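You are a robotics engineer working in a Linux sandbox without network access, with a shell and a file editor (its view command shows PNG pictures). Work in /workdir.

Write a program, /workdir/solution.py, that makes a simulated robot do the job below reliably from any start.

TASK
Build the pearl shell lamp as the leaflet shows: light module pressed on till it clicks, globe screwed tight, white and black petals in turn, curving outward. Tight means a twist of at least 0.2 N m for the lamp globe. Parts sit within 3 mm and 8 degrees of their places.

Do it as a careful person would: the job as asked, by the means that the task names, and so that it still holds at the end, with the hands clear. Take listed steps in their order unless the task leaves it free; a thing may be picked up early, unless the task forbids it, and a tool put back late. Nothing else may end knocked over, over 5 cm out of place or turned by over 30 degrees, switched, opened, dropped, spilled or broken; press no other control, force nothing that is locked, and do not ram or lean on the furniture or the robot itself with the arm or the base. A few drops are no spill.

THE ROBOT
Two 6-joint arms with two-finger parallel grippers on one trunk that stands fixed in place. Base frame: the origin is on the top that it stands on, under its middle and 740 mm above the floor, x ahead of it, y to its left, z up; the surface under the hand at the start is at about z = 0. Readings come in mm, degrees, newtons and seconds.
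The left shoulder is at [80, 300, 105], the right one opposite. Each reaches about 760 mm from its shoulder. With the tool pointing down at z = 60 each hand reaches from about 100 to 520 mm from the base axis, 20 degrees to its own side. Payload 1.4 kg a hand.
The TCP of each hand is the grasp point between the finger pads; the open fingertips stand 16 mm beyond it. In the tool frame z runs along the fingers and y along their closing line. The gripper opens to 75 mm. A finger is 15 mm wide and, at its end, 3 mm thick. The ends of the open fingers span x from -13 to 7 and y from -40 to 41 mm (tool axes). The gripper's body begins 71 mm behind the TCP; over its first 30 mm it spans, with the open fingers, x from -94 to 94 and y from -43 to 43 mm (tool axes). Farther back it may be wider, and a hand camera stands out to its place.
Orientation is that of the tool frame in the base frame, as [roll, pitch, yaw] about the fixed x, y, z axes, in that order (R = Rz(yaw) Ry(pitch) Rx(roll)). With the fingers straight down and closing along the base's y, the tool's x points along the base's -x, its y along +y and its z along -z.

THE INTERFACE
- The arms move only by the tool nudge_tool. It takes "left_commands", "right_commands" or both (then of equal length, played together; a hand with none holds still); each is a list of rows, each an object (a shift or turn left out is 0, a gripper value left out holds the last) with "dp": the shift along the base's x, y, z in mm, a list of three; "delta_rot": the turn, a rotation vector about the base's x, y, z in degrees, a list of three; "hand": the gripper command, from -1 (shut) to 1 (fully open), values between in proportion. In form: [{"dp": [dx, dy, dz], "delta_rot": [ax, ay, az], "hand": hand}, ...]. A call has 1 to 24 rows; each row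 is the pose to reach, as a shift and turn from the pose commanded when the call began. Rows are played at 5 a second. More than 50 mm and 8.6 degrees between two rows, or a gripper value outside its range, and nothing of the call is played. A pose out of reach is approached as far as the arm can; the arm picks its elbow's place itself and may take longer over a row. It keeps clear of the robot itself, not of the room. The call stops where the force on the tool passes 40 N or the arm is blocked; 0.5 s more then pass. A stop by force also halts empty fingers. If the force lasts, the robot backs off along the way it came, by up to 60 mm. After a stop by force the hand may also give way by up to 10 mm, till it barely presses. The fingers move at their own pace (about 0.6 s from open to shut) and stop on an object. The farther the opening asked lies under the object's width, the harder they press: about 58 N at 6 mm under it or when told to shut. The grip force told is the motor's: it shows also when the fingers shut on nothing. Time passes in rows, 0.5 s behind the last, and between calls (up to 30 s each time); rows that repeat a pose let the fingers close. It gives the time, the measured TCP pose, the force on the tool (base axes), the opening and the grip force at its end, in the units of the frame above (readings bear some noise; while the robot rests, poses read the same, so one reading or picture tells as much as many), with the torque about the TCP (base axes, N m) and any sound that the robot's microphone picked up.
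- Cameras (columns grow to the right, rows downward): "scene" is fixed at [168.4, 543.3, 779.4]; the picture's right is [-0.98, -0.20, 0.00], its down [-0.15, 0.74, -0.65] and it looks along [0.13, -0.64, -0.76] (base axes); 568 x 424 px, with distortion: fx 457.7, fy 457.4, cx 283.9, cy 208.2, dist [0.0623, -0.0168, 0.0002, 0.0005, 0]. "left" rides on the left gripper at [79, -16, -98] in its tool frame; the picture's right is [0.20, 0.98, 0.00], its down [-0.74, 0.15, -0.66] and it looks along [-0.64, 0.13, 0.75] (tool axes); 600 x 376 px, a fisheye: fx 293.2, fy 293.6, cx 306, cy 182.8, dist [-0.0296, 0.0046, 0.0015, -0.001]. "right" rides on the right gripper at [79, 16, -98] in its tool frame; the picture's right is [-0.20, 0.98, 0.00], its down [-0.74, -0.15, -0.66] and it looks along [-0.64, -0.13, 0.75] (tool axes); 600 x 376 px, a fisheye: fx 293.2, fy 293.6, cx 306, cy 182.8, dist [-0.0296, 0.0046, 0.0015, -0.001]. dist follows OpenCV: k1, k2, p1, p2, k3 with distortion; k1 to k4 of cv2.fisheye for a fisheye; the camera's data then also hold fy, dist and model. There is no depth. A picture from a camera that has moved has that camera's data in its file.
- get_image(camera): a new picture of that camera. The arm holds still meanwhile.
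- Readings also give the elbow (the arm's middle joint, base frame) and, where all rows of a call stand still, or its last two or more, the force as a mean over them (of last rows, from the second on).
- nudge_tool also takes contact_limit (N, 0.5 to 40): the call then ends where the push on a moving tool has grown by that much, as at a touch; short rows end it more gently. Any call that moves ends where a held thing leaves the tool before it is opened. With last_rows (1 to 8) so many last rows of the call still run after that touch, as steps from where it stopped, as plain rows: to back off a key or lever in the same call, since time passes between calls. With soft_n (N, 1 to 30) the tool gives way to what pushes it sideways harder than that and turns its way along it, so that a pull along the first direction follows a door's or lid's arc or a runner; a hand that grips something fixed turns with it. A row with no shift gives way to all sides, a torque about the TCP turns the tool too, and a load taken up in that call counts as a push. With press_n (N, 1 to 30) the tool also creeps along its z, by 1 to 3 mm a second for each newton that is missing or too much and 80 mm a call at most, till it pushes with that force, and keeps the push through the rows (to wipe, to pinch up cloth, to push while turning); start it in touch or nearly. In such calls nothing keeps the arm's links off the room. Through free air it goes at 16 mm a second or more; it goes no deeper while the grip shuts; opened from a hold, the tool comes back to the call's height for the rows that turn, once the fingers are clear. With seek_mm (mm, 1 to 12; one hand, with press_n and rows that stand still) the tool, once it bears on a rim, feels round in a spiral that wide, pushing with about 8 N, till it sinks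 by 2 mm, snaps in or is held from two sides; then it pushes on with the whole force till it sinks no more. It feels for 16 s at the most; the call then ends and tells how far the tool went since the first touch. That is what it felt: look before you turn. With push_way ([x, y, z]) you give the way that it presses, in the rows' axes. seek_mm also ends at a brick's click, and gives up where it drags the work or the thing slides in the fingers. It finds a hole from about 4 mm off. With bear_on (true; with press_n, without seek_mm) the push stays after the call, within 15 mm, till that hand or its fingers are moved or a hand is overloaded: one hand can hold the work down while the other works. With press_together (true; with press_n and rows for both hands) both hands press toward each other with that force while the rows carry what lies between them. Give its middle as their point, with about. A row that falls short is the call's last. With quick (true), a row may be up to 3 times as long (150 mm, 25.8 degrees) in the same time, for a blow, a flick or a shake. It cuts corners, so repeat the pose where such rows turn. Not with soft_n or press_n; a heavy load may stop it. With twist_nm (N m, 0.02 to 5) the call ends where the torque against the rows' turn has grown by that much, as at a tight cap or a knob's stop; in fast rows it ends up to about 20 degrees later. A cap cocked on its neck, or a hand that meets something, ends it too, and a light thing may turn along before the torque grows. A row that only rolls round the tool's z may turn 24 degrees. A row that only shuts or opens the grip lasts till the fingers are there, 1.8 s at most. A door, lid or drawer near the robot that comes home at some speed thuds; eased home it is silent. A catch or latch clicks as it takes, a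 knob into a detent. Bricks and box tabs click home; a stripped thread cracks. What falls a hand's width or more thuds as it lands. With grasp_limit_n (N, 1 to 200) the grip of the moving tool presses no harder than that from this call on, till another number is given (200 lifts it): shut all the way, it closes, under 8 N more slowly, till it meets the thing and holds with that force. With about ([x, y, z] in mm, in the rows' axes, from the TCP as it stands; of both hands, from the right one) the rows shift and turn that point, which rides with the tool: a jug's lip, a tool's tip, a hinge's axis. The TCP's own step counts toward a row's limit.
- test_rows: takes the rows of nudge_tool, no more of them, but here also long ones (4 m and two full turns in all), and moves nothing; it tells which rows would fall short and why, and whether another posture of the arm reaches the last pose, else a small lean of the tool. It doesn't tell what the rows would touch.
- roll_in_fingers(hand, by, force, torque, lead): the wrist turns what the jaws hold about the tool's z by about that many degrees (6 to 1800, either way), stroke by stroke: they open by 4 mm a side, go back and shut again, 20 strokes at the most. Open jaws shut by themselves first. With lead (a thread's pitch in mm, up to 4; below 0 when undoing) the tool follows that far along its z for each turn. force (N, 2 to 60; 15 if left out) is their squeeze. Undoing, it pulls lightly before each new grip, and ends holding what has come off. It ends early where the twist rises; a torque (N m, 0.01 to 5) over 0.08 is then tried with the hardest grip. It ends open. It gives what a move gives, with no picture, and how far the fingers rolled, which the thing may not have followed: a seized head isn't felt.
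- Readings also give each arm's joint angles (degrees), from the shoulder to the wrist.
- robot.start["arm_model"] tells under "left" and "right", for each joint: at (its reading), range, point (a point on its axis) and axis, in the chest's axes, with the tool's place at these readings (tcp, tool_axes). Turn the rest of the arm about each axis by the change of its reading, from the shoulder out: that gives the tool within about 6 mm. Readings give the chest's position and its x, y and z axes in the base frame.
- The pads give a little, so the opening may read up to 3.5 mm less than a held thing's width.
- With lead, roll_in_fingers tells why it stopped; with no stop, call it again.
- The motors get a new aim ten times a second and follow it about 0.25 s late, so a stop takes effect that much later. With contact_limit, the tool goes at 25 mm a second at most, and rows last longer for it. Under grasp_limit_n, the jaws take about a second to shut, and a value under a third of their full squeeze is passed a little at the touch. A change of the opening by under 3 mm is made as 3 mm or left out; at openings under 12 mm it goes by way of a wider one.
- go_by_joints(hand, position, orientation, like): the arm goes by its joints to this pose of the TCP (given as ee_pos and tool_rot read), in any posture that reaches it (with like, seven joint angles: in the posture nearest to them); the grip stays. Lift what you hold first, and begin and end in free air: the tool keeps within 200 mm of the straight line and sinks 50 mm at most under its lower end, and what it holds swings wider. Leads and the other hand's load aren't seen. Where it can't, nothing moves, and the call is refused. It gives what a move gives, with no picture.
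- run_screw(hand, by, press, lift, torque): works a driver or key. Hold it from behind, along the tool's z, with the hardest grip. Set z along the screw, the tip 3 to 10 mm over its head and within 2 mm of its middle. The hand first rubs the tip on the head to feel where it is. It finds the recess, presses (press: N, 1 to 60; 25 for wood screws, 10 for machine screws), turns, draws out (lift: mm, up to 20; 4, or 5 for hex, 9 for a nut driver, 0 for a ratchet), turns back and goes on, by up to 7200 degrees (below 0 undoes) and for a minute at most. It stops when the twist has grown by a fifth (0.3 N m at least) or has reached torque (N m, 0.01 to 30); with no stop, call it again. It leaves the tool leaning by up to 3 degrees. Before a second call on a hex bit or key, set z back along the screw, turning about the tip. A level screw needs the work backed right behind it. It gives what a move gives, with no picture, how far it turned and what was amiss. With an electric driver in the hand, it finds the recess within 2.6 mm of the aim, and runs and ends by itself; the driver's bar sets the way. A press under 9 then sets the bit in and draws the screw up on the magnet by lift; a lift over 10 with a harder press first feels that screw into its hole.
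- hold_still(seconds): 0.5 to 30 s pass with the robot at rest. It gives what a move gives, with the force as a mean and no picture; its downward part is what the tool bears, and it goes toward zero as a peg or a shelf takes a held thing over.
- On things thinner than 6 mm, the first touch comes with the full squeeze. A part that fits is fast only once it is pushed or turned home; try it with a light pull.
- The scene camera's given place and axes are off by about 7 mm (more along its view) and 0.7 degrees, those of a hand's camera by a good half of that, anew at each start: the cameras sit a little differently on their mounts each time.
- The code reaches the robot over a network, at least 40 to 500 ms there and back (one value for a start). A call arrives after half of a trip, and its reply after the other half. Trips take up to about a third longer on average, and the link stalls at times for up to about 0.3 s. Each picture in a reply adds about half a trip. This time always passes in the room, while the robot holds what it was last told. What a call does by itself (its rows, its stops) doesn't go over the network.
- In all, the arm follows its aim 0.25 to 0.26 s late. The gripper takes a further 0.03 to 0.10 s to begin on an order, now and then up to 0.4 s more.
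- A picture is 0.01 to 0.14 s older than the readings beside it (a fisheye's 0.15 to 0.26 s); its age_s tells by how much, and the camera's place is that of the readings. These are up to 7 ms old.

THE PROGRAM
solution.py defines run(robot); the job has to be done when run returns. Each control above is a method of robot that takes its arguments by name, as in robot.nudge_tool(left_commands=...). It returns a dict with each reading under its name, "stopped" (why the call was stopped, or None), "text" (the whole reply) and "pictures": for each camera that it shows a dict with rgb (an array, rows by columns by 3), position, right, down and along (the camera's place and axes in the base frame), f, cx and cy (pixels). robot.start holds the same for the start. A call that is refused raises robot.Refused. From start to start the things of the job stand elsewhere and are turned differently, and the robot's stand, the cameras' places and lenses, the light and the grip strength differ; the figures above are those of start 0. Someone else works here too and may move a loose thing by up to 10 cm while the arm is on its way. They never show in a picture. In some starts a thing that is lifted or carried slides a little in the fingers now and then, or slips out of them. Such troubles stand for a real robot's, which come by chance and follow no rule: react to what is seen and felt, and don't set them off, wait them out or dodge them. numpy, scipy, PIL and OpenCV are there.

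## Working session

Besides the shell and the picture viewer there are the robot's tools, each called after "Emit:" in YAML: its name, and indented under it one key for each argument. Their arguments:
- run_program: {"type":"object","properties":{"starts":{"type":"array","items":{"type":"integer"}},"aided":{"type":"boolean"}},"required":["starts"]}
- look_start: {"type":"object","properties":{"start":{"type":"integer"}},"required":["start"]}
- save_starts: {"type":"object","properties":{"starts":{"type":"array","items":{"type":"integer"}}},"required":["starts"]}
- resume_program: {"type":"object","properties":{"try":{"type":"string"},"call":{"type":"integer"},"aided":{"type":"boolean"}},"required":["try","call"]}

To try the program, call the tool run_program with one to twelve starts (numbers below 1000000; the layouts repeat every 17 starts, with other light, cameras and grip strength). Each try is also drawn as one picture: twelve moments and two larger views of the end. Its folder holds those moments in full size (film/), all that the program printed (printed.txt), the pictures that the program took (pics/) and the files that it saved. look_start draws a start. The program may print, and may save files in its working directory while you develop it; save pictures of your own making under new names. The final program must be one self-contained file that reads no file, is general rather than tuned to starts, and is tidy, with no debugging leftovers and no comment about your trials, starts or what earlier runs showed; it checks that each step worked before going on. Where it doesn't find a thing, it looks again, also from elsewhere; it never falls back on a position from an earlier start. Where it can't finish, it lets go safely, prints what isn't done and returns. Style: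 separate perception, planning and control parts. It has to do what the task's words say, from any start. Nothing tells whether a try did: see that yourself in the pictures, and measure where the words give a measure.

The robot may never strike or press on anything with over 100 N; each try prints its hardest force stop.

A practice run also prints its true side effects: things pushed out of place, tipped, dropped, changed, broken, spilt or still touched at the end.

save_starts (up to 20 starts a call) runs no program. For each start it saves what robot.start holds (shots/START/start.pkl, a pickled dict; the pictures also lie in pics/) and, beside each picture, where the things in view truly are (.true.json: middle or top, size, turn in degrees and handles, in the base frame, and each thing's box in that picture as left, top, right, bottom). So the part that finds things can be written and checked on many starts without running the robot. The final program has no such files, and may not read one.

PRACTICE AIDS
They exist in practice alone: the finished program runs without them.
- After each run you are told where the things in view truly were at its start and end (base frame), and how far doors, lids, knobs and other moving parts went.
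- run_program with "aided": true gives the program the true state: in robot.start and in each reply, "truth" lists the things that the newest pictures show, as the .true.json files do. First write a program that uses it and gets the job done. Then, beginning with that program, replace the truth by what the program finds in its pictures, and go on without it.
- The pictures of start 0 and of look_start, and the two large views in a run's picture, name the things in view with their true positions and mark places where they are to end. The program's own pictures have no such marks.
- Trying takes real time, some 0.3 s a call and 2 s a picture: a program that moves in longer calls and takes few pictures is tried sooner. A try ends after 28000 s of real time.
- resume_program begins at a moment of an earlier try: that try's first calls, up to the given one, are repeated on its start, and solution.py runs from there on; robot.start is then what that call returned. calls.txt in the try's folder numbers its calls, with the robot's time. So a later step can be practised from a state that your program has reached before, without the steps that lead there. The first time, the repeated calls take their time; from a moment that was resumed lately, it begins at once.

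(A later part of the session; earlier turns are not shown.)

```bash
cd /workdir; cat src/30_room.py; cat src/40_control.py
```

```text
# ======================================================================================
# PLANNING: free space, paths, grasps and the way of each part to the lamp
# ======================================================================================

OPEN = 75.0
PARKED = np.array([-45.0, -30, 97, 70, 90, 0])
JOINT_WEIGHTS = np.array([1.5, 1.3, 1.0, 0.9, 0.9, 0.7])
FAR = 30.0  # clearances beyond this are not told apart
LEAFLET_FOOT, LEAFLET_LEAN = 470.0, 0.73  # the leaflet stands behind the parts and leans back

# Bodies are lists of balls: x, y, z, radius.
ARM_BALLS = [
    np.array([(0, 0, z, 38) for z in (60, 110, 160, 210)] + [(0, 0, 264, 48)]),
    np.array([(x, 0, 60, 38) for x in (20, 70, 120, 170, 210)]),
    np.array([(0, 0, 0, 44), (37, 0, 0, 40)]),
    np.array([(0, 0, 0, 40)])]
PALM_BALLS = np.array([(x, y, -82, 22) for x in (-76, -45, -14) for y in (-27, 0, 27)]
                      + [(-44, 0, z, 33) for z in (-110, -135)] + [(25, 0, -106, 18), (52, 0, -104, 20)])
FIXED_BALLS = np.array([(62, 300 * side, z, 50) for side in (1, -1) for z in (35, 70, 108)]
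                       + [(-2, 0, 15, 55)] + [(-5 - 0.25 * z, 0, z, 42) for z in range(60, 700, 45)])
PLATES = np.array([(x, y * side, 6) for x in range(21, 96, 4) for y in range(203, 406, 4) for side in (1, -1)])


@lru_cache(maxsize=64)
def hand_balls(side, gap):
    balls = []
    for z in (14.5, 10, 5, 0, -6, -13, -21, -30, -41, -54):
        back, front, *edges = (np.interp(z, FINGER_SECTIONS[:, 0], column) for column in FINGER_SECTIONS.T[1:])
        size = (edges[2] - edges[1]) / 2
        for x in np.linspace(back + size * 0.6, front - size * 0.8, int((front - back) / (2 * size + 1)) + 2):
            inner, outer = (np.interp(x, (back, front), pair) for pair in (edges[:2], edges[:1:-1]))
            radius = max((outer - inner) / 2, 0.7 * size)
            balls += [(x, way * (gap / 2 + inner + radius), z, radius) for way in (1, -1)]
    return np.r_[balls, PALM_BALLS, [(*ArmModel.MOUNT * [1, SIDES[side], 1], 25)]]


@lru_cache(maxsize=None)
def part_balls(kind):
    points = thinned(SHAPES[kind].skin, 12.0)
    return np.c_[points, np.full(len(points), 3.0)]


def placed(pose, balls):
    points = apply(pose, balls[:, :3])
    return np.concatenate([points, np.broadcast_to(balls[:, 3:], points.shape[:-1] + (1,))], -1)


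def gap_between(balls, others):
    """The least gap between each of several bodies and one other body."""
    flat = balls.reshape(-1, 4)
    gaps = (cdist(flat[:, :3], others[:, :3]) - others[:, 3]).min(1) - flat[:, 3]
    return gaps.reshape(balls.shape[:-1]).min(-1)


@dataclass
class Posture:
    """An arm's joints, the gap of its fingers, and the balls of what it holds, in the tool's frame."""

    joints: np.ndarray
    gap: float = OPEN
    load: np.ndarray = field(default_factory=lambda: np.zeros((0, 4)))


def arm_balls(arm, posture):
    """The balls of the upper arm, of the rest of the arm, and of the hand with its load."""
    *links, tool = arm.links(posture.joints)
    upper, *lower = (placed(link, balls) for link, balls in zip(links, ARM_BALLS))
    return upper, np.concatenate(lower, -2), placed(tool, np.r_[hand_balls(arm.side, round(posture.gap)), posture.load])


class Room:
    """The free space of one arm among the things and beside the other arm."""

    def __init__(self, world, side, things, other=None):
        self.world, self.side, self.arm = world, side, world.arms[side]
        self.cloud = cKDTree(np.concatenate([PLATES] + [apply(thing.pose, thing.shape.skin) for thing in things]))
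        self.height = self.cloud.maxes[2]
        self.bodies = np.concatenate([FIXED_BALLS, *arm_balls(world.arms[other_side(side)], other or Posture(PARKED))])
        self.wall = world.free_ahead

    def clearance(self, joints, gap, load=None):
        """How far the arm keeps from everything, for each row of joint angles."""
        posture = Posture(joints, gap) if load is None else Posture(joints, gap, load)
        upper, lower, hand = arm_balls(self.arm, posture)
        balls = np.concatenate([lower, hand], 1)
        x, _, z, radius = np.moveaxis(balls, -1, 0)
        gaps = np.minimum(z - radius + 3 * (radius < 3), FAR)
        gaps = np.minimum(gaps, np.where(z - radius < 290, (self.wall - x + LEAFLET_LEAN * z) * 0.8 - radius, FAR))
        for chosen, size in ((radius < 8, 8), (radius >= 8, 45)):
            chosen &= z - radius < self.height + FAR
            near = self.cloud.query(balls[chosen][:, :3], distance_upper_bound=FAR + size)[0]
            gaps[chosen] = np.minimum(gaps[chosen], near - radius[chosen])
        near = (cdist(self.bodies[:, :3], balls[:, [0, 5, 7, 8, -1], :3].reshape(-1, 3)).min(1) < 330)
        gaps = np.minimum(gaps.min(1), gap_between(balls, self.bodies[near]) if near.any() else FAR)
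        own = norm(hand[:, :, None, :3] - upper[:, None, :, :3], axis=-1) - hand[:, :, None, 3] - upper[:, None, :, 3]
        return np.minimum(gaps, own.min((1, 2)))

    def costs(self, stations, least=2.0):
        """The cost of each candidate that has to pass all stations, each of tool poses and a gap."""
        joints = [self.arm.joints_for(tools) for tools, _ in stations]
        margin = np.min([joint_margin(q) for q in joints], 0)
        stretch = np.nan_to_num(np.min([q[:, 2] for q in joints], 0))
        room = np.where((margin > 3) & (stretch > 26), FAR, -np.inf)
        for q, (_, gaps) in zip(joints, stations):
            gaps = np.broadcast_to(gaps, room.shape)
            for gap in np.unique(gaps):
                chosen = (gaps == gap) & (room > least)
                if chosen.any():
                    room[chosen] = np.minimum(room[chosen], self.clearance(q[chosen], gap))
        cost = 8 / np.maximum(margin, 1) + 6 / np.maximum(room - least + 1, 1) + np.maximum(50 - stretch, 0) / 15
        return np.where(room > least, cost, np.inf)

    def path(self, start, goal, gap, load=None):
        """Joint angles to pass on the way from start to goal, or None."""
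        ends = np.array([start, goal])
        nodes = [ends] + [self.arm.joints_for(shift(z=rise) @ self.arm.tool(ends)) for rise in (40, 90, 160)]
        for posture in ([-25, 95, 70, 90], [-10, 70, 75, 90], [-50, 110, 60, 90]):
            nodes.append(np.c_[ends[:, 0], [posture] * 2, ends[:, 5]])
        random = np.random.default_rng(0)
        for extra in (0, 40, 150):
            nodes.append(start + random.random((extra, 1)) * (goal - start) + random.normal(0, 25, (extra, 6)))
            points = np.concatenate(nodes)
            points = np.r_[ends, points[2:][joint_margin(points[2:]) > 3]]
            room = self.clearance(points, gap, load)
            usable = (room > 8) | (np.arange(len(points)) < 2)
            way = self.shortest_way(points[usable], room[usable], gap, load)
            if way is not None:
                return way
        return None

    def shortest_way(self, points, room, gap, load):
        queue, reached = [(0.0, 0.0, 0, [])], set()
        lengths = cdist(points * JOINT_WEIGHTS, points * JOINT_WEIGHTS) + 5
        for _ in range(600):
            if not queue:
                break
            _, length, node, way = heapq.heappop(queue)
            if node in reached or way and not self.passable(points[[way[-1], node]], room[[way[-1], node]], gap, load):
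                continue
            if node == 1:
                return points[way[1:] + [1]]
            reached.add(node)
            for onward in set(range(len(points))) - reached:
                total = length + lengths[node, onward]
                heapq.heappush(queue, (total + lengths[onward, 1] * (onward != 1), total, onward, way + [node]))
        return None

    def passable(self, ends, room, gap, load):
        """Whether a straight move of the joints keeps well clear; less is asked close to tight ends."""
        travel = 7 * norm((ends[1] - ends[0]) * JOINT_WEIGHTS)
        share = np.linspace(0, 1, int(travel / 20) + 3)[1:-1]
        needed = np.minimum(room[0] - 1 + share * travel / 25, room[1] - 1 + (1 - share) * travel / 25)
        joints = ends[0] + share[:, None] * (ends[1] - ends[0])
        return all((self.clearance(joints[k::3], gap, load) > np.minimum(needed[k::3], 20)).all()
                   for k in (1, 0, 2) if len(share) > k)


def other_side(side):
    return "right" if side == "left" else "left"


# ======================================================================================
# CONTROL: moving a hand, and the skills built on that
# ======================================================================================

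ROWS_PER_CALL, ROW_SHIFT, ROW_TURN = 24, 40.0, 7.4
SHAKE = np.array([0.35, 0.5, 0.6, 1.0, 1.6, 1.6])  # swings of the joints that overcome their friction
STIFFNESS = np.array([350.0, 350, 350, 18, 14, 12])  # of the joints, in N m per radian
HARDEST_GRIP = 200


class Trouble(Exception):
    """A step has not gone as planned."""


class Hand:
    """One arm with its gripper and its camera. Tool poses are true ones; joint angles are readings."""

    def __init__(self, robot, arm):
        self.robot, self.arm, self.side = robot, arm, arm.side
        self.read(robot.start)
        self.aim, self.bias, self.opening, self.heard = self.joints, np.zeros(6), OPEN, []

    def read(self, reply):
        self.joints = inverse_kinematics(self.arm.sign, read_pose(reply, self.side))
        self.gap = reply[self.side + "_finger_gap"]
        self.twist = reply[self.side + "_moment"][2]

    @property
    def tool(self):
        return self.arm.tool(self.joints)

    def poses(self, joints):
        return link_poses(self.arm.sign, joints)[-1]

    def play(self, rows, **options):
        """Runs through rows of joint angles, with more rows between those that lie far apart."""
        if not np.isfinite(rows).all():
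            raise Trouble(f"the {self.side} arm is too short for a move")
        filled = []
        for start, end in zip([self.aim, *rows], rows):
            poses = self.poses(np.linspace(start, end, 9))
            steps = difference(poses[1:], poses[:-1])
            count = 8 * max(norm(steps[:, :3], axis=1).max() / ROW_SHIFT, norm(steps[:, 3:], axis=1).max() / ROW_TURN)
            filled += list(np.linspace(start, end, int(count) + 2)[1:])
        for chunk in np.array_split(np.array(filled), -(-len(filled) // ROWS_PER_CALL)):
            commands = [{"dp": step[:3].tolist(), "delta_rot": step[3:].tolist(), "hand": 2 * self.opening / OPEN - 1}
                        for step in difference(self.poses(chunk), self.poses(self.aim))]
            reply = self.robot.nudge_tool(**{self.side + "_commands": commands}, **options)
            self.read(reply)
            self.heard.append(str(reply.get("heard")))
            if reply["stopped"] or "out of reach" in reply["text"]:
                self.aim = self.joints
                raise Trouble(f"the {self.side} arm stopped: {reply['stopped'] or 'out of reach'}")
            self.aim = chunk[-1]

    def deflection(self, joints, point, force):
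        """How far the joints have to be aimed beyond their places to push on a point of the tool with a force."""
        tools = self.arm.tool(joints + np.r_[np.zeros((1, 6)), 0.01 * np.eye(6)])
        points = apply(tools, [apply(inv(tools[0]), point)])[:, 0]
        return np.degrees((points[1:] - points[0]) / 1000 / np.radians(0.01) @ force / STIFFNESS)

    def glide(self, tool, pace=15.0, hold=2, shake=0.3, push=None, least=1):
        """Goes straight to a tool pose, shaking a little; push is a point and the force to put on it there."""
        goal = self.arm.joints_for(tool)
        if not joint_margin(goal) > -1:
            raise Trouble(f"the {self.side} arm can't reach its goal")
        start, end = self.poses([self.aim, goal + self.bias + (self.deflection(goal, *push) if push else 0)])
        step = difference(end, start)
        count = max(int(max(norm(step[:3]) / pace, norm(step[3:]) / min(pace, 6))) + 1, least)
        index = np.arange(1, count + hold + 1)[:, None]
        rows = inverse_kinematics(self.arm.sign, stepped(start, np.minimum(index / count, 1) * step))
        fade = np.clip((count + hold - 1 - index) / max(hold - 3, 1), 0, 1)
        self.play(rows + shake * SHAKE * fade * (-1) ** index)

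    def steady(self, tool):
        """Comes to rest in free air near a pose, and learns how far the arm sags there."""
        self.glide(tool, hold=9, shake=0.7)
        self.bias = self.aim - self.joints

    def settle(self, tool):
        """Comes to rest in free air at a pose."""
        for _ in range(3):
            self.steady(tool)
            if norm(difference(tool, self.tool) * [1, 1, 1, 2, 2, 1]) < 1.3:
                break

    def open(self, gap):
        self.opening = float(min(gap, OPEN))
        self.play([self.aim] * 3)

    def shut(self, force):
        """Shuts the fingers and waits till they rest."""
        self.opening = 0.0
        for rows in (5, 2, 2, 2):
            before = self.gap
            self.play([self.aim] * rows, grasp_limit_n=force)
            if abs(self.gap - before) < 0.3:
                break

    def picture(self):
        return View(self.arm, self.robot.get_image(camera=self.side)["pictures"][self.side], self.gap)

    def look(self):
        view = self.picture()
        view.mask_fingers()
        view.even_light()
        return view


@dataclass
class Entry:
    """How a part finds its seat: it leans, lands short of the mouth on its lowest edge, and is dragged in along x."""

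    lean: np.ndarray
    landing: np.ndarray
    drag: np.ndarray
    depth: float

    def pose(self, mouth, place, share=1.0):
        return mouth @ shift(*place) @ screw(np.r_[0, 0, 0, share * self.lean])


def insert(hand, load, mouth, entry):
    """Sets a held part into its seat; mouth is its pose as it begins to enter. Tells how deep it went."""
    grasp = inv(load.pose)

    def place():
        return (inv(mouth) @ hand.tool @ load.pose)[:3, 3]

    def go(goal, force, share=1.0, **options):
        pose = entry.pose(mouth, goal, share)
        hand.glide(pose @ grasp, push=(pose[:3, 3], mouth[:3, :3] @ force), **options)

    hand.settle(entry.pose(mouth, entry.landing + 7 * UP) @ grasp)
    go(entry.landing - 2 * UP, np.zeros(3), pace=2, hold=1, shake=0)
    landed, way, pull = place(), np.sign(entry.drag[0]), 0.0
    for step in range(10):
        before = place()
        if before[2] < min(landed[2] - 2.5, -3):
            break
        go(np.r_[before[:2] + entry.drag * [step > 0, 1], min(before[2] - 1.5, -2)],
           np.array([way * pull, entry.drag[1], -1.5]), least=2, hold=4)
        if way * (place() - landed)[0] > 10:
            pull = -1.0
        elif way * (place() - before)[0] < 1:
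            pull = min(pull + 1.2, 6)
    inside = place() * [1, 1, 0]
    go(inside - 7 * UP, -UP, 0, least=8)
    for depth in np.linspace(7, entry.depth, int(entry.depth / 9) + 1)[1:]:
        if place()[2] < -2:
            go(inside - depth * UP, -UP, 0, least=6)
    return -place()[2]


def press(hand, tool):
    """Presses down with the fingertips, harder and harder, till something clicks."""
    tip = apply(tool, -FINGERTIP[:3, 3])
    hand.settle(shift(z=6) @ tool)
    hand.glide(tool, pace=2, shake=0)
    for force in range(8, 50, 5):
        hand.glide(shift(z=-0.4 * force) @ tool, shake=0, push=(tip, -force * UP), least=3)
        if "snap" in hand.heard[-1]:
            break
    hand.glide(shift(z=10) @ tool, pace=8, shake=0)
    return any("snap" in sound for sound in hand.heard)


def turn_stroke(hand, stroke, force):
    """Grips at the first of these tool poses, turns through them, lets go and comes back. Gives the twist felt."""
    rows = hand.arm.joints_for(shift(z=np.linspace(0, -3, len(stroke))) @ stroke) + hand.bias
    hand.glide(stroke[0])
    hand.shut(force)
    hand.play(rows)
    twist, gap = -hand.twist, hand.gap
    hand.open(OPEN)
    hand.play(rows[::-1])
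    return twist, gap
```

```bash
cd /workdir; cat src/35_routes.py
```

```text
# ---- grasps and routes ----

APPROACH = 65.0  # how far before a grasp the hand stops to look
HOVER = 14.0  # how far above its seat's mouth a part is held for the last look
PAD = shift(1, 0, -8)  # from the middle of the pads to the tool
LEAN_IN, LEAN_ALONG = 15.0, 7.0  # a petal's tilt when a corner of its tab is set into the slot
PINCH_SLOPE = 28.0
PETAL_HOLDS = [  # where a petal can be taken edge to edge, its width there, and how much that is disliked
    (shift(z=7), 15.0, 0), (shift(0, 0.4, 25) @ turn("x", -3), 28.0, 3), (shift(0, 8, 62) @ turn("x", -21), 41.5, 4)]
ROUND_PARTS = {  # the width, the opening to take it with, and the heights at which the pads may hold it
    "battery": (27.0, 46, (33.0, 9.0)), "module": (35.5, 54, (15.0, 7.0)), "globe": (56.5, OPEN, (47.0, 31.0))}
FINGERTIP = shift(0, 0, -16)
MODULE_TOP, GLOBE_HOLD = 87.0, 93.0  # the heights on the lamp at which the module is pressed and the globe is turned
STROKE_STEP, STROKE_MOST = 6.0, 150.0
LAY_COST = 12.0
SEATS = {  # the height of the foot of each round part where it begins to enter, and where it comes to rest
    "battery": (SOCKET_TOP, BASE_TOP), "module": (80.0, SOCKET_TOP), "globe": (86.0, 53.0)}


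@dataclass(eq=False)
class Grasp:
    """The tool's pose in a part's frame, the fingers' gap before and after, and how much it is disliked.

    Where the squeeze turns the part square with the pads, squared is the tool's pose after that.
    """

    tool: np.ndarray
    opening: float
    width: float
    cost: float = 0.0
    squared: np.ndarray = None


@dataclass(eq=False)
class Step:
    """One action with a part: pick, pass (to the other hand), lay (down) or fit (into the lamp)."""

    action: str
    side: str
    grasp: Grasp
    pose: np.ndarray
    cost: float
    seat: np.ndarray = None

    @property
    def tool(self):
        return self.pose @ self.grasp.tool


@lru_cache(maxsize=None)
def round_grasps(kind):
    """Grasps across the diameter, from the top (tilt 0) round to the bottom."""
    width, opening, heights = ROUND_PARTS[kind]
    return [Grasp(shift(z=height) @ turn("x", 180) @ turn("y", tilt) @ PAD, opening, width,
                  min(abs(wrapped(tilt, 180 if kind != "globe" else 90)), 45) / 30)
            for height in heights for tilt in range(-180, 180, 15)]


@lru_cache(maxsize=None)
def edge_grasps():
    """Grasps across a petal's tab, or else its blade, from either face, leaning along it and, if need be, askew."""
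    grasps = []
    for (place, width, worse), face, flip, lean, (depth, low), (roll, askew), (room, tight) in itertools.product(
            PETAL_HOLDS, (1, -1), (0, 180), range(-45, 61, 15), ((6.5, 0), (4, 0.4), (2.2, 1.5), (1.2, 3)),
            ((0, 0), (12, 0), (-12, 0), (0, 20), (0, -20), (24, 0), (-24, 0)), ((19, 0), (10, 0.7))):
        if worse and (askew or abs(roll) > 12) or not worse and depth < 2:
            continue
        square = turn("z", -90 * face) @ turn("y", 90) @ turn("z", 180) @ turn("y", lean) @ turn("z", flip)
        square = square @ shift(z=depth - 16)
        cost = worse + abs(lean) / 60 + low + (roll / 12) ** 2 + abs(askew) / 10 + tight + flip / 300
        grasps.append(Grasp(place @ turn("z", roll) @ turn("y", askew) @ square, width + room, width, cost,
                            place @ square))
    return grasps


@lru_cache(maxsize=None)
def pinch_grasps():
    """Grasps on both faces of a petal's blade, from its tip and swung to either side."""
    along = shift(0, 12.4, 72) @ turn("x", 180 - PINCH_SLOPE)
    return [Grasp(along @ turn("y", swing) @ turn("z", flip) @ PAD, 36, 3.8, (swing / 40) ** 2)
            for swing in range(-75, 76, 15) for flip in (0, 180)]


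def part_turns(kind):
    """The turns about its own axis that leave a part looking the same."""
    return turn("z", np.zeros(1) if is_petal(kind) else np.arange(0.0, 360, 15))


def slot_pose(base, slot):
    """The pose of a petal in a slot, its hollow side outward."""
    return base @ turn("z", 60.0 * slot - 90) @ shift(0, SLOT_RING, BASE_TOP - TAB_DEPTH)


def drag_way(grasp_tool):
    """The way along a slot that leads away from the wrist."""
    return np.where(grasp_tool[..., 0, 2] < 0, -1.0, 1.0)


def leaning(way, share=1.0):
    return turn("x", LEAN_IN * share) @ turn("y", LEAN_ALONG * share * way)


def best_steps(action, side, grasps, poses, costs, seat=None):
    """For each grasp, the step with its cheapest pose; costs has a row for each pose."""
    return [Step(action, side, grasp, poses[column.argmin()], column.min() + grasp.cost, seat)
            for grasp, column in zip(grasps, costs.reshape(len(poses), -1).T) if column.min() < np.inf]


def tools_for(poses, grasps):
    return (poses[:, None] @ np.array([grasp.tool for grasp in grasps])).reshape(-1, 4, 4)


def pick_steps(room, kind, pose, grasps=None, action="pick"):
    """The ways in which one hand can take a part that lies at this pose, or lay it there."""
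    if grasps is None:
        grasps = edge_grasps() if is_petal(kind) else round_grasps(kind)
    poses = pose @ part_turns(kind)
    tools, openings = tools_for(poses, grasps), np.tile([grasp.opening for grasp in grasps], len(poses))
    costs = np.full(len(tools), np.inf)
    down = (tools[:, 2, 2] < -0.3) & (abs(tools[:, 2, 1]) < 0.6)
    costs[down] = room.costs([(station[down], openings[down]) for station in (
        tools, tools @ shift(z=-12), tools @ shift(z=-30), tools @ shift(z=-APPROACH), shift(z=45) @ tools)])
    return best_steps(action, room.side, grasps, poses, costs + 1.5 * (1 + tools[:, 2, 2]) + abs(tools[:, 2, 1]))


def fit_steps(room, kind, seat, grasps=None):
    """The ways in which one hand can set a part into its seat and leave it there."""
    if grasps is None:
        grasps = pinch_grasps() if is_petal(kind) else round_grasps(kind)
    poses = seat @ part_turns(kind)
    tools = tools_for(poses, grasps)
    widths = np.tile([round(grasp.width) for grasp in grasps], len(poses))
    loose = np.minimum(widths + 20, OPEN)
    if is_petal(kind):
        held = np.array([grasp.tool for grasp in grasps])
        entering = seat @ shift(z=TAB_DEPTH) @ leaning(drag_way(held)) @ held
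    else:
        entering = shift(z=SEATS[kind][0] - SEATS[kind][1]) @ tools
    stations = [(shift(z=2) @ tools, loose), (entering, widths), (shift(z=HOVER + 10) @ entering, widths),
                (tools @ shift(z=-25), loose), (tools @ shift(z=-50), loose)]
    return best_steps("fit", room.side, grasps, poses, room.costs(stations, 1.0) + 3 * (1 + tools[:, 2, 2]), seat)


def hands_apart(side, grasp, other_grasp):
    """The gap between two hands on one part, while the second comes and the first leaves."""
    gaps = []
    for back, other_back in ((0, 0), (0, 25), (0, APPROACH), (25, 0), (APPROACH, 0)):
        giver = placed(grasp.tool @ shift(z=-back), hand_balls(side, round(min(grasp.width + 16, OPEN))))
        taker = hand_balls(other_side(side), round(other_grasp.opening))
        gaps.append(gap_between(placed(other_grasp.tool @ shift(z=-other_back), taker), giver))
    return min(gaps)


class Planner:
    """Chooses the next step that brings a part nearer to one of its seats."""

    def __init__(self, world, kind, seats):
        self.world, self.kind, self.seats = world, kind, seats
        self.rooms = {side: Room(world, side, world.things) for side in SIDES}
        self.fits = {side: sorted((step for seat, extra in seats for step in self.priced(side, seat, extra)),
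                                  key=lambda step: step.cost) for side in SIDES}

    def priced(self, side, seat, extra, grasps=None):
        steps = fit_steps(self.rooms[side], self.kind, seat, grasps)
        for step in steps:
            step.cost += extra
        return steps

    def from_table(self, pose, rooms=None, may_lay=True):
        """The best way to pick up a part; its cost includes all that has to follow."""
        picks = [step for room in (rooms or self.rooms).values() for step in pick_steps(room, self.kind, pose)]
        ranked = []
        for pick in picks:
            direct = [fit.cost for fit in self.fits[pick.side] if fit.grasp is pick.grasp]
            passed = [fit.cost + 4 for fit in self.fits[other_side(pick.side)][:1]]
            ranked.append((pick.cost + min(direct + passed + [20]), len(ranked), pick))
        best = None
        for hope, _, pick in sorted(ranked)[:40 if may_lay else 3]:
            if best is not None and hope > best.cost - 0.7:
                break
            onward = self.from_hand(pick.side, pick.grasp, pick.pose if may_lay else None, quick=True)
            if onward is not None and (best is None or pick.cost + onward.cost < best.cost):
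                best = Step("pick", pick.side, pick.grasp, pick.pose, pick.cost + onward.cost)
        return best

    def from_hand(self, side, grasp, lay_like=None, quick=False):
        """The best next step for a part in a hand; it may be laid down if a resting pose is given."""
        steps = []
        if not is_petal(self.kind) or grasp.width < 10:
            steps += [step for seat, extra in self.seats for step in self.priced(side, seat, extra, [grasp])]
        if not any(step.cost < 8 for step in steps):
            steps += self.passes(side, grasp)
        if lay_like is not None and not any(step.cost < 20 for step in steps):
            steps += [Step("lay", side, grasp, None, 20)] if quick else self.lay_steps(side, grasp, lay_like)
        return min(steps, key=lambda step: step.cost, default=None)

    def passes(self, side, grasp):
        """The hand-over after which the other hand can fit the part best."""
        options = []
        for fit in self.fits[other_side(side)][:12]:
            for spin in turn("z", np.zeros(1) if is_petal(self.kind) else np.array([90.0, 270.0])):
                taking = Grasp(spin @ fit.grasp.tool, fit.grasp.opening, fit.grasp.width)
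                gap = hands_apart(side, grasp, taking)
                if gap > 5:
                    options.append((fit.cost + 2 + 10 / gap, len(options), taking))
        best = None
        for cost, _, taking in sorted(options)[:6]:
            if best is None or cost < best.cost - 2:
                pose, strain = self.meeting(side, grasp, taking)
                if pose is not None and (best is None or cost + strain < best.cost):
                    best = Step("pass", other_side(side), taking, pose, cost + strain)
        return [best] if best else []

    def meeting(self, side, grasp, taking):
        """A pose of the part in the air at which both hands can hold it, and how strained that is."""
        random, count = np.random.default_rng(0), 2500
        sign, other = SIDES[side], other_side(side)
        tools = (turn("z", -sign * random.uniform(0, 130, count)) @ turn("y", random.uniform(85, 180, count))
                 @ turn("z", random.uniform(0, 360, count)))
        poses = tools @ inv(grasp.tool)
        poses[:, :3, 3] = random.uniform([200, -130, 120], [400, 130, 280], (count, 3))
        stations = {hand: [poses @ hold.tool @ shift(z=-back) for back in (0, APPROACH + 10)]
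                    for hand, hold in ((side, grasp), (other, taking))}
        joints = {hand: [self.world.arms[hand].joints_for(tools) for tools in stations[hand]] for hand in stations}
        margin = np.min([joint_margin(q) for hand in joints for q in joints[hand]], 0)
        gaze = sum(np.maximum((stations[hand][0] @ self.world.arms[hand].mount)[:, 2, :3] @ [0, -0.45, 1] + 0.7, 0)
                   for hand in stations)
        hope = 12 / np.maximum(margin, 0.1) + gaze + poses[:, 2, 3] / 300
        for index in np.argsort(hope)[:25]:
            if margin[index] < 6:
                continue
            bodies, clear = [], True
            for hand, hold in ((side, grasp), (other, taking)):
                ends = np.array([q[index] for q in joints[hand]])
                load = placed(inv(hold.tool), part_balls(self.kind))
                clear = clear and self.rooms[hand].clearance(ends, hold.opening, load).min() > 25
                bodies.append(arm_balls(self.world.arms[hand], Posture(ends[0], hold.opening)))
            if clear and all(gap_between(np.concatenate(one[:2]), np.concatenate(two)) > 15
                             for one, two in (bodies, bodies[::-1])):
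                return poses[index], hope[index]
        return None, np.inf

    def lay_steps(self, side, grasp, like):
        """The free place at which to lay a part so that it can be taken on from there."""
        random, count = np.random.default_rng(1), 400
        shape, room = SHAPES[self.kind], self.rooms[side]
        rest = resting_pose(self.kind, like)
        places = random.uniform([130, -330, 0], [430, 330, 0], (count, 3))
        poses = shift(*places.T) @ turn("z", random.uniform(0, 360, count)) @ rest
        space = room.cloud.query(apply(poses, shape.points[::3]).reshape(-1, 3))[0].reshape(count, -1).min(1)
        space = np.minimum(space, gap_between(placed(poses, part_balls(self.kind)), FIXED_BALLS))
        options = []
        for index in [k for k in np.argsort(abs(places[:, 1]) + abs(places[:, 0] - 250) / 2) if space[k] > 30][:60]:
            for lay in pick_steps(room, self.kind, poses[index], [grasp], "lay"):
                things = self.world.things + [Thing(self.kind, lay.pose)]
                onward = self.from_table(lay.pose, {hand: Room(self.world, hand, things) for hand in SIDES}, False)
                if onward is not None:
                    options.append(Step("lay", side, grasp, lay.pose, 8 + lay.cost + onward.cost))
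            if len(options) >= 4:
                break
        return options


def resting_pose(kind, like):
    """The pose, about the origin, in which a part rests steadily in about the given attitude."""
    if is_petal(kind):
        return shift(0, 50) @ PETAL_RESTS[0 if like[2, 1] > 0 else 1]
    shape = SHAPES[kind]
    if abs(like[2, 2]) < 0.7:
        return shift(-shape.middle[2], 0, shape.points[:, 0].max()) @ turn("y", 90)
    return np.eye(4) if like[2, 2] > 0 else shift(z=2 * shape.middle[2]) @ turn("x", 180)


def petal_matches(world, kind, slots, things):
    """Pairs the loose petals of one colour with slots; gives the total cost and the pairs, easiest petal first."""
    petals, rooms = world.loose(kind), [Room(world, side, things) for side in SIDES]
    picks = np.array([[least_cost(pick_steps(room, kind, petal.pose)) for room in rooms] for petal in petals])
    fits = np.array([[least_cost(fit_steps(room, kind, slot_pose(world.base.pose, slot))) for room in rooms]
                     for slot in slots])
    costs = (picks[:, None, :, None] + fits[None, :, None, :] + LAY_COST * np.eye(2)).min((2, 3))
    pairs = sorted(zip(*linear_sum_assignment(costs)), key=lambda pair: picks[pair[0]].min())
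    return sum(costs[pair] for pair in pairs), [(petals[petal], slots[slot]) for petal, slot in pairs]


def least_cost(steps):
    return min((step.cost for step in steps), default=40.0)


def white_slots(world):
    """The three alternate slots for the white petals that leave the easiest job."""
    def cost(first):
        whites = [Thing("white petal", slot_pose(world.base.pose, slot)) for slot in range(first, 6, 2)]
        return (petal_matches(world, "white petal", range(first, 6, 2), world.things)[0]
                + petal_matches(world, "black petal", range(1 - first, 6, 2), world.things + whites)[0])

    return list(range(min((0, 1), key=cost), 6, 2))


def top_tools(room, centre, tilts, gaps, back=APPROACH):
    """Tool poses all round a point on the lamp's axis, clockwise, for each tilt, and the cost of each."""
    tools = (centre @ turn("z", np.arange(0, -360, -STROKE_STEP)) @ turn("x", 180)
             @ turn("y", np.array(tilts, float)[:, None]))
    flat = tools.reshape(-1, 4, 4)
    return tools, room.costs([(flat @ gaps[0], gaps[1]), (flat @ shift(z=-back), gaps[1])]).reshape(len(tilts), -1)


def press_step(world, things):
    """The hand and the tool pose with which the shut fingers best press on the module's top."""
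    options = []
    for side in SIDES:
        tilts = range(-40, 41, 10)
        tools, costs = top_tools(Room(world, side, things), world.base.pose @ shift(z=MODULE_TOP + 5), tilts,
                                 (FINGERTIP, 0))
        costs += np.abs(tilts)[:, None] / 10
        options.append((costs.min(), side, tools.reshape(-1, 4, 4)[costs.argmin()]))
    cost, side, tool = min(options, key=lambda option: option[0])
    return (side, shift(z=-5) @ tool @ FINGERTIP) if cost < np.inf else None


def screw_stroke(world):
    """The hand and the tool poses of the longest and most upright clockwise stroke round the globe."""
    options = []
    for side in SIDES:
        room, tilts = Room(world, side, world.things), range(-60, 61, 15)
        tools, costs = top_tools(room, world.base.pose @ shift(z=GLOBE_HOLD), tilts, (PAD, OPEN), 20)
        for tilt, ring, ring_costs in zip(tilts, tools @ PAD, costs):
            joints = room.arm.joints_for(ring)
            smooth = (ring_costs < 3.5) & (abs(joints - np.roll(joints, 1, 0)).max(1) < 4 * STROKE_STEP)
            for first in np.flatnonzero(smooth & (room.costs([(ring @ shift(z=-APPROACH), OPEN)]) < np.inf)):
                run = (first + np.arange(int(STROKE_MOST / STROKE_STEP) + 1)) % len(ring)
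                run = run[np.cumprod(smooth[run]) > 0]
                if len(run) > 3:
                    options.append((60 / len(run) + abs(tilt) / 10 + ring_costs[run].mean(), side, ring[run]))
    return min(options, key=lambda option: option[0])[1:] if options else None


def viewpoints(room, point, posture, count):
    """Joint angles, unlike each other, from which a hand's camera sees a point well."""
    random, tries = np.random.default_rng(2), 1500
    bearing = heading(point - [60, 300 * room.arm.sign, 0]) + random.uniform(-60, 60, tries)
    tools = (turn("z", bearing) @ turn("y", 180 - random.uniform(0, 70, tries))
             @ turn("z", random.uniform(-110, 110, tries)))
    distance = random.uniform(220, 380, tries)
    tools = shift(*point) @ tools @ shift(*(distance[:, None] * unit(np.array([0.5, 0, -1])) - [79, 0, -98]).T)
    joints = room.arm.joints_for(tools)
    usable = np.flatnonzero(joint_margin(joints) > 6)
    joints = joints[usable[np.argsort((distance + 200 * tools[:, 2, 2])[usable])][:60]]
    if len(joints):
        joints = joints[room.clearance(joints, posture.gap, posture.load) > 25]
    chosen = list(joints[:1])
    while 0 < len(chosen) < min(count, len(joints)):
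        chosen.append(joints[cdist(joints, chosen).min(1).argmax()])
    return chosen
```

```bash
cd /workdir; cat src/50_job.py; cat dev/wrap.py
```

```text
# ======================================================================================
# THE JOB
# ======================================================================================

SURVEY = np.array([  # joint angles from which a hand's camera sees its half of the table
    [-50, -13, 102, 61, 87, 25], [-53, -25, 97, 78, 86, 23], [-45, -45, 116, 80, 82, 17], [0, -45, 116, 80, 82, 17],
    [0, -24, 96, 78, 90, 0], [0, -4, 93, 60, 90, 0], [33, -14, 84, 81, 84, 94], [29, -31, 111, 81, 85, 45],
    [45, -44, 115, 79, 90, 0], [50, -38, 102, 73, 72, 71]], float)
GRIPS = {"battery": 25, "module": 25, "globe": 20, "white petal": 20, "black petal": 20}  # in N
TRIES = 30  # steps that one stage may take


class Job:
    """Builds the lamp stage by stage; after each step it plans anew from what the hands hold and the cameras see."""

    def __init__(self, robot):
        self.world = World(robot.start)
        self.hands = {side: Hand(robot, arm) for side, arm in self.world.arms.items()}
        self.whites = None
        self.clicked = self.tight = False
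        self.slot = self.lost_at = self.rested = None

    # ---- moving about ----

    def posture(self, side):
        hand, load = self.hands[side], self.world.loads[side]
        if load is None:
            return Posture(hand.joints, hand.opening)
        return Posture(hand.joints, load.width, placed(load.pose, part_balls(load.kind)))

    def room(self, side):
        return Room(self.world, side, self.world.things, self.posture(other_side(side)))

    def travel(self, side, joints):
        hand, posture = self.hands[side], self.posture(side)
        if not joint_margin(joints) > 0:
            raise Trouble(f"the {side} arm can't reach its goal")
        way = self.room(side).path(hand.joints, joints, posture.gap, posture.load)
        if way is None:
            raise Trouble(f"no free way for the {side} arm")
        for corner in way:
            hand.play([corner + hand.bias])

    def park(self, side):
        if abs(self.hands[side].joints - PARKED).max() > 4:
            self.travel(side, PARKED)

    def reach(self, side, tool, opening=None):
        """Brings a hand to rest at a pose, with its fingers so far open if they are empty."""
        hand = self.hands[side]
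        if opening is not None:
            hand.opening = float(opening)
        self.travel(side, hand.arm.joints_for(tool))
        hand.steady(tool)
        return hand

    def look_from(self, side, joints):
        hand = self.hands[side]
        self.park(other_side(side))
        self.travel(side, joints)
        hand.play([hand.aim] * 2)
        return hand.look()

    # ---- finding things ----

    def survey(self):
        world, views = self.world, []
        for side, hand in self.hands.items():
            own = []
            for joints in SURVEY:
                hand.play([joints] * 3)
                own.append(hand.picture())
            hand.play([PARKED])
            learn_table_colour(own)
            world.find_mount(own[::3])
            views += own
        for view in views:
            view.mask_fingers()
            view.even_light()
        world.find_base(views)
        if not world.all("base"):
            raise Trouble("the lamp's base is nowhere to be seen")
        world.calibrate()
        world.locate(world.base, views, 5)
        world.calibrate()
        world.find(world.missing(), views, (1.5, 0.5))
        for slack in (5, 3):
            for thing in world.things:
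                world.locate(thing, views, slack)
            world.calibrate()
        world.find(world.missing(), views)

    def search(self, kind, near=None):
        """Looks for a missing thing around a place, and then all over the table."""
        stations = []
        if near is not None:
            for side in sorted(SIDES, key=lambda side: -SIDES[side] * near[1]):
                stations += [(side, q) for q in viewpoints(self.room(side), near * [1, 1, 0], self.posture(side), 3)]
        views = []
        for side, joints in stations + [(side, q) for side in SIDES for q in SURVEY]:
            posture = self.posture(side)
            if Room(self.world, side, self.world.things).clearance(joints[None], posture.gap, posture.load) > 15:
                views.append(self.look_from(side, joints))
                if len(views) > 1:
                    self.world.find([kind], views[-3:])
                if kind not in self.world.missing():
                    return
        raise Trouble(f"the {kind} is nowhere to be seen")

    def sight_lamp(self, view):
        """Corrects the lamp's pose by a picture; tells how far that moved it."""
        base = self.world.base
        before = base.pose
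        for slack in (3, 8):
            sighting = self.world.sight(view, base, base.doubt(slack, slack / 2, 1.5, 0.7))
            if sighting.slots >= 2 or sighting.good:
                self.world.move_lamp(view.pose @ sighting.pose)
                return norm(difference(base.pose, before))
        raise Trouble("the lamp is not where it was")

    def check_load(self, side, view=None):
        """Makes sure that a hand still holds its part, and how."""
        hand, load = self.hands[side], self.world.loads[side]
        if hand.gap < load.width - 3 or hand.gap > load.width + 5:
            raise Trouble(f"the {side} hand has lost the {load.kind}")
        return load.refine(view or hand.look(), hand.arm.mount)

    # ---- the steps ----

    def take(self, hand, kind, grasp, pose):
        """Closes a hand on a part that lies at this pose, from where the hand waits before it."""
        tool = pose @ grasp.tool
        hand.settle(tool @ shift(z=-22))
        low = apply(tool, hand_balls(hand.side, round(grasp.opening))[:, :3])[:, 2].min() < 4.5
        hand.glide(shift(z=-1.5 * low) @ tool, pace=5, hold=4)
        slip = unscrew(inv(hand.tool) @ tool) * [1, 0, 1, 0, 1, 0]
        hand.shut(HARDEST_GRIP if grasp.width < 10 else GRIPS[kind])
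        if not grasp.width - 3 < hand.gap < grasp.width + 5:
            hand.open(grasp.opening)
            hand.glide(tool @ shift(z=-APPROACH))
            raise Trouble(f"the {hand.side} hand has missed the {kind}")
        load = Load(kind, hand.gap, screw(slip) @ inv(grasp.tool if grasp.squared is None else grasp.squared))
        load.doubt = load.slack(2)
        return load

    def pick(self, thing, step):
        world = self.world
        self.park(other_side(step.side))
        hand = self.reach(step.side, step.tool @ shift(z=-APPROACH), step.grasp.opening)
        view, before = hand.look(), thing.pose
        sighting = world.sight(view, thing, thing.doubt(4, 5, 1.0, 2.0 if is_petal(thing.kind) else 0.5))
        if not sighting.good:
            world.things.remove(thing)
            return self.search(thing.kind, thing.middle)
        thing.pose = view.pose @ sighting.pose
        tool = thing.pose @ inv(before) @ step.tool
        if norm(difference(tool, step.tool)) > 6:
            return None
        world.things.remove(thing)
        self.lost_at = thing.middle
        world.loads[hand.side] = self.take(hand, thing.kind, step.grasp, tool @ inv(step.grasp.tool))
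        self.rested = thing.pose
        hand.glide(shift(z=45) @ tool, pace=10, hold=3)
        return self.check_load(hand.side)

    def hand_over(self, side, step):
        world, load = self.world, self.world.loads[side]
        self.park(step.side)
        giver = self.reach(side, step.pose @ inv(load.pose))
        self.check_load(side)
        pose = giver.tool @ load.pose
        taker = self.reach(step.side, pose @ step.grasp.tool @ shift(z=-APPROACH), step.grasp.opening)
        taken = self.take(taker, load.kind, step.grasp, pose)
        world.loads = {side: None, step.side: taken}
        giver.open(load.width + 16)
        giver.glide(giver.tool @ shift(z=-APPROACH), hold=3)
        taker.play([taker.aim])
        view = giver.look()
        fingers = [(finger, inv(view.pose) @ taker.tool) for finger in finger_shapes(taker.gap)]
        taken.refine(view, inv(taker.tool) @ view.pose, fingers, (2.0, 0.7))
        self.check_load(step.side)
        self.park(side)

    def lay(self, step):
        load = self.world.loads[step.side]
        self.park(other_side(step.side))
        hand = self.reach(step.side, shift(z=45) @ step.tool)
        self.check_load(step.side)
        tool = step.pose @ inv(load.pose)
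        hand.glide(shift(z=12) @ tool)
        hand.glide(tool, pace=4)
        self.let_go(hand, Thing(load.kind, step.pose), tool)

    def let_go(self, hand, thing, tool):
        hand.open(self.world.loads[hand.side].width + 20)
        self.world.loads[hand.side] = None
        self.world.things.append(thing)
        hand.glide(tool @ shift(z=-50), pace=10, hold=3, shake=0)

    def fit(self, step):
        world, load = self.world, self.world.loads[step.side]
        entry, seat = entry_for(load.kind, step.grasp), inv(world.base.pose) @ step.pose
        self.park(other_side(step.side))
        hover = entry.pose(step.pose, entry.landing + (entry.depth + HOVER) * UP)
        hand = self.reach(step.side, hover @ inv(load.pose))
        view = hand.look()
        self.check_load(step.side, view)
        if self.sight_lamp(view) > 8:
            return
        mouth = world.base.pose @ seat @ shift(z=entry.depth)
        if insert(hand, load, mouth, entry) < entry.depth - 4:
            hand.glide(shift(z=entry.depth + HOVER) @ hand.tool, pace=5)
            raise Trouble(f"the {load.kind} has not gone in")
        tool = hand.tool
        hand.glide(tool, shake=0)
        self.let_go(hand, Thing(load.kind, world.base.pose @ seat, seat=seat), tool)

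    def press_module(self):
        side, tool = press_step(self.world, self.world.things)
        on_lamp = inv(self.world.base.pose) @ tool
        self.park(other_side(side))
        hand = self.reach(side, tool @ shift(z=-40), 0)
        hand.shut(HARDEST_GRIP)
        if self.sight_lamp(hand.look()) < 8:
            self.clicked = press(hand, self.world.base.pose @ on_lamp)
            hand.glide(tool @ shift(z=-40))

    def screw_globe(self):
        side, stroke = screw_stroke(self.world)
        on_lamp = inv(self.world.base.pose) @ stroke
        self.park(other_side(side))
        hand = self.reach(side, stroke[0] @ shift(z=-APPROACH), OPEN)
        if self.sight_lamp(hand.look()) > 8:
            return
        stroke = self.world.base.pose @ on_lamp
        hand.settle(stroke[0] @ shift(z=-10))
        twists = []
        for count in range(int(1700 / STROKE_STEP / (len(stroke) - 1)) + 1):
            twist, gap = turn_stroke(hand, stroke, GRIPS["globe"])
            twists.append(twist)
            print("stroke", len(stroke), twist, gap)
            if len(twists) > 3 and min(twists[-2:]) > np.median(twists[:3]) + 0.22:
                break
        self.tight = True
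        hand.glide(stroke[0] @ shift(z=-APPROACH))

    # ---- choosing the next step ----

    def free_seats(self, kind):
        """The seats that are left for a kind of part, by their slots."""
        base = self.world.base.pose
        if not is_petal(kind):
            seats = {0: base @ shift(z=SEATS[kind][1])}
        else:
            self.whites = self.whites or white_slots(self.world)
            seats = {slot: slot_pose(base, slot) for slot in range(6) if (slot in self.whites) == (kind == "white petal")}
        taken = [thing.pose[:3, 3] for thing in self.world.all(kind) if thing.seat is not None]
        return {slot: seat for slot, seat in seats.items() if all(norm(seat[:3, 3] - place) > 20 for place in taken)}

    def install(self, kind):
        """Takes one step toward fitting the parts of this kind."""
        world = self.world
        for side, load in world.loads.items():
            if load is not None:
                return self.carry_on(side, load, kind)
        if kind in world.missing():
            return self.search(kind, self.lost_at)
        seats = self.free_seats(kind)
        pairs = petal_matches(world, kind, list(seats), world.things)[1] if is_petal(kind) else [(world.loose(kind)[0], 0)]
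        for thing, self.slot in pairs:
            step = Planner(world, kind, [(seats[self.slot], 0)]).from_table(thing.pose)
            if step is not None:
                return self.pick(thing, step)
        raise Trouble(f"no way to take the {kind}")

    def carry_on(self, side, load, kind):
        seats = [(seat, LAY_COST / 2 * (slot != self.slot)) for slot, seat in self.free_seats(load.kind).items()]
        grasp = Grasp(inv(load.pose), min(load.width + 16, OPEN), load.width)
        step = Planner(self.world, load.kind, seats).from_hand(side, grasp, self.rested)
        if step is None:
            raise Trouble(f"no way on for the {load.kind}")
        if step.action == "pass":
            self.hand_over(side, step)
        elif step.action == "lay":
            self.lay(step)
        else:
            self.fit(step)

    def recover(self):
        for side, hand in self.hands.items():
            load = self.world.loads[side]
            hand.play([hand.aim])
            if load is not None and not load.width - 3 < hand.gap < load.width + 5:
                self.lost_at = hand.tool[:3, 3]
                self.world.loads[side] = None
                hand.open(load.width + 20)

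    def stages(self):
        """The leaflet's steps in order: their names, whether they are done, and what takes them a step further."""
        def fitting(kind):
            fitted = sum(thing.seat is not None for thing in self.world.all(kind))
            return f"fitting the {kind}", fitted == WANTED[kind], lambda: self.install(kind)

        yield "finding the base", bool(self.world.all("base")), self.survey
        yield fitting("battery")
        yield fitting("module")
        yield "pressing the module on", self.clicked, self.press_module
        yield fitting("globe")
        yield "screwing the globe tight", self.tight, self.screw_globe
        yield fitting("white petal")
        yield fitting("black petal")

    def advance(self, action):
        try:
            action()
        except Trouble as trouble:
            print(f"Trying again: {trouble}.")
            self.recover()

    def run(self):
        tries = Counter()
        while True:
            left = [(name, action) for name, done, action in self.stages() if not done]
            if not left or tries[left[0][0]] == TRIES:
                break
            tries[left[0][0]] += 1
            self.advance(left[0][1])
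        for side in SIDES:
            self.park(side)
        print("Not done: " + ", ".join(name for name, _ in left) if left else "The lamp is built.")


def entry_for(kind, grasp):
    if is_petal(kind):
        way = drag_way(grasp.tool)
        return Entry(np.array([LEAN_IN, LEAN_ALONG * way, 0]), np.array([-3 * way, 2.5, 0]), np.array([1.5 * way, -1.5]),
                     TAB_DEPTH)
    way = drag_way(grasp.tool)
    return Entry(np.zeros(3), np.zeros(3), np.zeros(2), SEATS[kind][0] - SEATS[kind][1])


def run(robot):
    Job(robot).run()
"""dev harness: traces the job, stores checkpoints and views; solution.py = 'from wrap import *'"""
import sys,pickle,time,contextlib,traceback,os,re,glob,copy,json
sys.path.insert(0,'/workdir/dev')
import lamp
from lamp import *
NAME={'lamp base':'base','lamp battery':'battery','light module':'module','lamp globe':'globe','white shell petal':'white petal','black shell petal':'black petal'}
class Log:
    def __init__(s,robot,n=0): s.r=robot; s.start=robot.start; s.Refused=robot.Refused; s.n=n; s.log=[]; s.t=0; s.last=robot.start; s.pic=0; s.truth=robot.start.get('truth',[])
    def __getattr__(s,name):
        f=getattr(s.r,name)
        def g(**k):
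            r=f(**k); s.n+=1; s.t=r.get('time_s',s.t); s.truth=r.get('truth') or s.truth
            lite={a:b for a,b in r.items() if a not in('pictures',)}
            if name=='get_image':
                s.pic+=1; p=r['pictures'][k['camera']]; lite['pic']={a:b for a,b in p.items() if a!='rgb'}; os.makedirs('v',exist_ok=True); cv2.imwrite(f'v/{s.n}.png',p['rgb'][...,::-1]); s.lastpic=s.n
            else: s.last=r
            if r.get('heard'): print(f'   [{s.n}] heard',r['heard'])
            s.log.append((s.n,name,k,lite)); return r
        return g
R=None; EV=[]
def f1(x): return np.array2string(np.asarray(x,float),precision=1,suppress_small=True,max_line_width=200).replace('  ',' ').replace('  ',' ')
def near(kind,p):
    T=[t for t in R.truth if NAME.get(t['name'])==kind]
    if not T: return None
    t=min(T,key=lambda t:norm(np.array(t['centre'])-p)); return t
def cen(kind,pose): return apply(pose,[0,13.5,49] if is_petal(kind) else [0,0,{'base':31,'battery':20,'module':12,'globe':39}[kind]])
def tr(kind,pose):
    c=cen(kind,pose); t=near(kind,c)
    return '' if t is None else f"truth {t['centre']} tilt {t['tilt']} err {f1(c-t['centre'])} dtilt {angle_between(pose[:3,2],UP)-t['tilt']:.1f}"
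def hook(owner,name,after=None,before=None):
    f=getattr(owner,name)
    def g(*a,**k):
        c=before(*a,**k) if before else None
        r=f(*a,**k)
        if after: after(r,c,*a,**k)
        return r
    setattr(owner,name,g)
def say(*a): print(f'[{R.n} {R.t:.0f}s]',*a,flush=True)
def strip(job):
    j=copy.copy(job); j.hands={h:copy.copy(x) for h,x in job.hands.items()}
    for x in j.hands.values(): x.robot=None
    return j
Camera.__getstate__=lambda s:{**s.__dict__,'grid':None}
def _set(s,d): s.__dict__.update(d); s.grid=s.rays(np.stack(np.meshgrid(np.arange(600),np.arange(376)),-1)).astype(np.float32)
Camera.__setstate__=_set
LAST=[]
def install():
    def ck(job,action):
        os.makedirs('ck',exist_ok=True); pickle.dump(strip(job),open(f'ck/{R.n}.pkl','wb'))
        if R.n>LIMIT[0] or STOP[0](job): raise SystemExit
    hook(Job,'advance',before=ck)
    hook(Job,'survey',after=lambda r,c,j:say('survey: base',f1(j.world.base.pose[:2,3]),'missing',j.world.missing()))
    hook(Job,'search',before=lambda j,k,n=None:say('search',k,n is not None and f1(n)))
    hook(Job,'pick',before=lambda j,t,s:say('PICK',t.kind,s.side,f'cost {s.cost:.1f} w {s.grasp.width} open {s.grasp.opening} gc {s.grasp.cost:.1f} at',f1(t.middle),'down',f1(angle_between(s.tool[:3,2],-UP))))
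    hook(Job,'hand_over',before=lambda j,h,s:say('PASS',f'cost {s.cost:.1f}',f1(s.pose[:3,3])))
    hook(Job,'lay',before=lambda j,s:say('LAY',s.side,f'cost {s.cost:.1f}',f1(s.pose[:3,3])))
    hook(Job,'fit',before=lambda j,s:say('FIT',s.side,f'cost {s.cost:.1f}',f1(s.pose[:3,3]),'down',f1(angle_between(s.tool[:3,2],-UP))))
    hook(Job,'press_module',before=lambda j:say('PRESS'),after=lambda r,c,j:say('  clicked',j.clicked))
    hook(Job,'screw_globe',before=lambda j:say('SCREW'),after=lambda r,c,j:say('  tight',j.tight))
    hook(Job,'take',before=lambda j,h,k,g,p:say('  take',tr(k,p)),after=lambda r,c,j,h,k,g,p:say('  gap',h.gap,'slip',f1(unscrew(r.pose@g.tool))))
    hook(Job,'sight_lamp',after=lambda r,c,j,v:say('  lamp moved %.1f'%r,'slots',LAST[-1].slots,'m %.2f'%LAST[-1].match,tr('base',j.world.base.pose)))
    def sg(r,c,view,shape,expected,doubt,others=(),wobble=None):
        LAST.append(r); del LAST[:-9]
    hook(lamp,'sight',after=sg)
    def rf0(l,view,camera,*a): LAST.clear(); return copy.copy(l)
    def rf(r,c,l,view,camera,others=(),wobble=(.3,.1)):
        b=max(LAST,key=lambda f:f.match); EV.append(dict(k='load',n=R.lastpic,before=c,after=copy.copy(l),camera=camera,others=others,wobble=wobble,side=view.arm.side,gap=view.gap))
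        say('  load','own' if not others else 'other',r,len(LAST),'seen %.2f m %.2f'%(b.seen,b.match),'step',f1(unscrew(inv(c.pose)@l.pose)),'sd',f1(np.sqrt(np.diag(l.doubt))),tr(l.kind,view.pose@inv(camera)@l.pose))
    hook(Load,'refine',after=rf,before=rf0)
    def ws(r,c,w,view,thing,doubt,**k):
        if R.n>45: EV.append(dict(k='thing',n=getattr(view,'n',0),kind=thing.kind,before=inv(view.pose)@thing.pose,after=r.pose,doubt=doubt,side=view.arm.side,gap=view.gap,seen=r.seen,match=r.match,slots=r.slots))
    hook(World,'sight',after=ws)
    hook(Hand,'picture',after=lambda r,c,h:setattr(r,'n',R.n))
    def ins0(hand,load,mouth,entry,*a):
        P=[]; g=hand.glide
        def gl(*a,**k): g(*a,**k); P.append((inv(mouth)@hand.tool@load.pose)[:3,3])
        hand.glide=gl; return P
    def ins(r,P,hand,*a): del hand.glide; say('  insert',f1(r),' '.join(f1(p) for p in P),R.last[hand.side+'_ft_force'])
    hook(lamp,'insert',after=ins,before=ins0)
LIMIT=[10**9]; STOP=[lambda job:False]
def make(resume=None,limit=10**9,stop=None,prepare=None):
    LIMIT[0]=limit
    if stop: STOP[0]=stop
    def run(robot):
        global R
        R=Log(robot); install(); job=None; t0=time.process_time()
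        with open('out.txt','w') as f, contextlib.redirect_stdout(f):
            try:
                if resume:
                    job=pickle.load(open(f'/workdir/runs/{resume[0]}/ck/{resume[1]}.pkl','rb')); R.n=resume[1]
                    for h in job.hands.values(): h.robot=R; h.__dict__.pop('glide',None)
                else: job=Job(R)
                if prepare: prepare(job)
                job.run()
            except SystemExit: say('stopped by harness')
            except BaseException: traceback.print_exc(file=f)
            finally:
                say('END cpu %.0f'%(time.process_time()-t0)); pickle.dump(dict(log=R.log,ev=EV,arms=job.world.arms),open('log.pkl','wb'))
        L=open('out.txt').read().splitlines(); print(sum('Trying' in l for l in L),'troubles;',' | '.join(L[-2:])[-200:])
    return run
```

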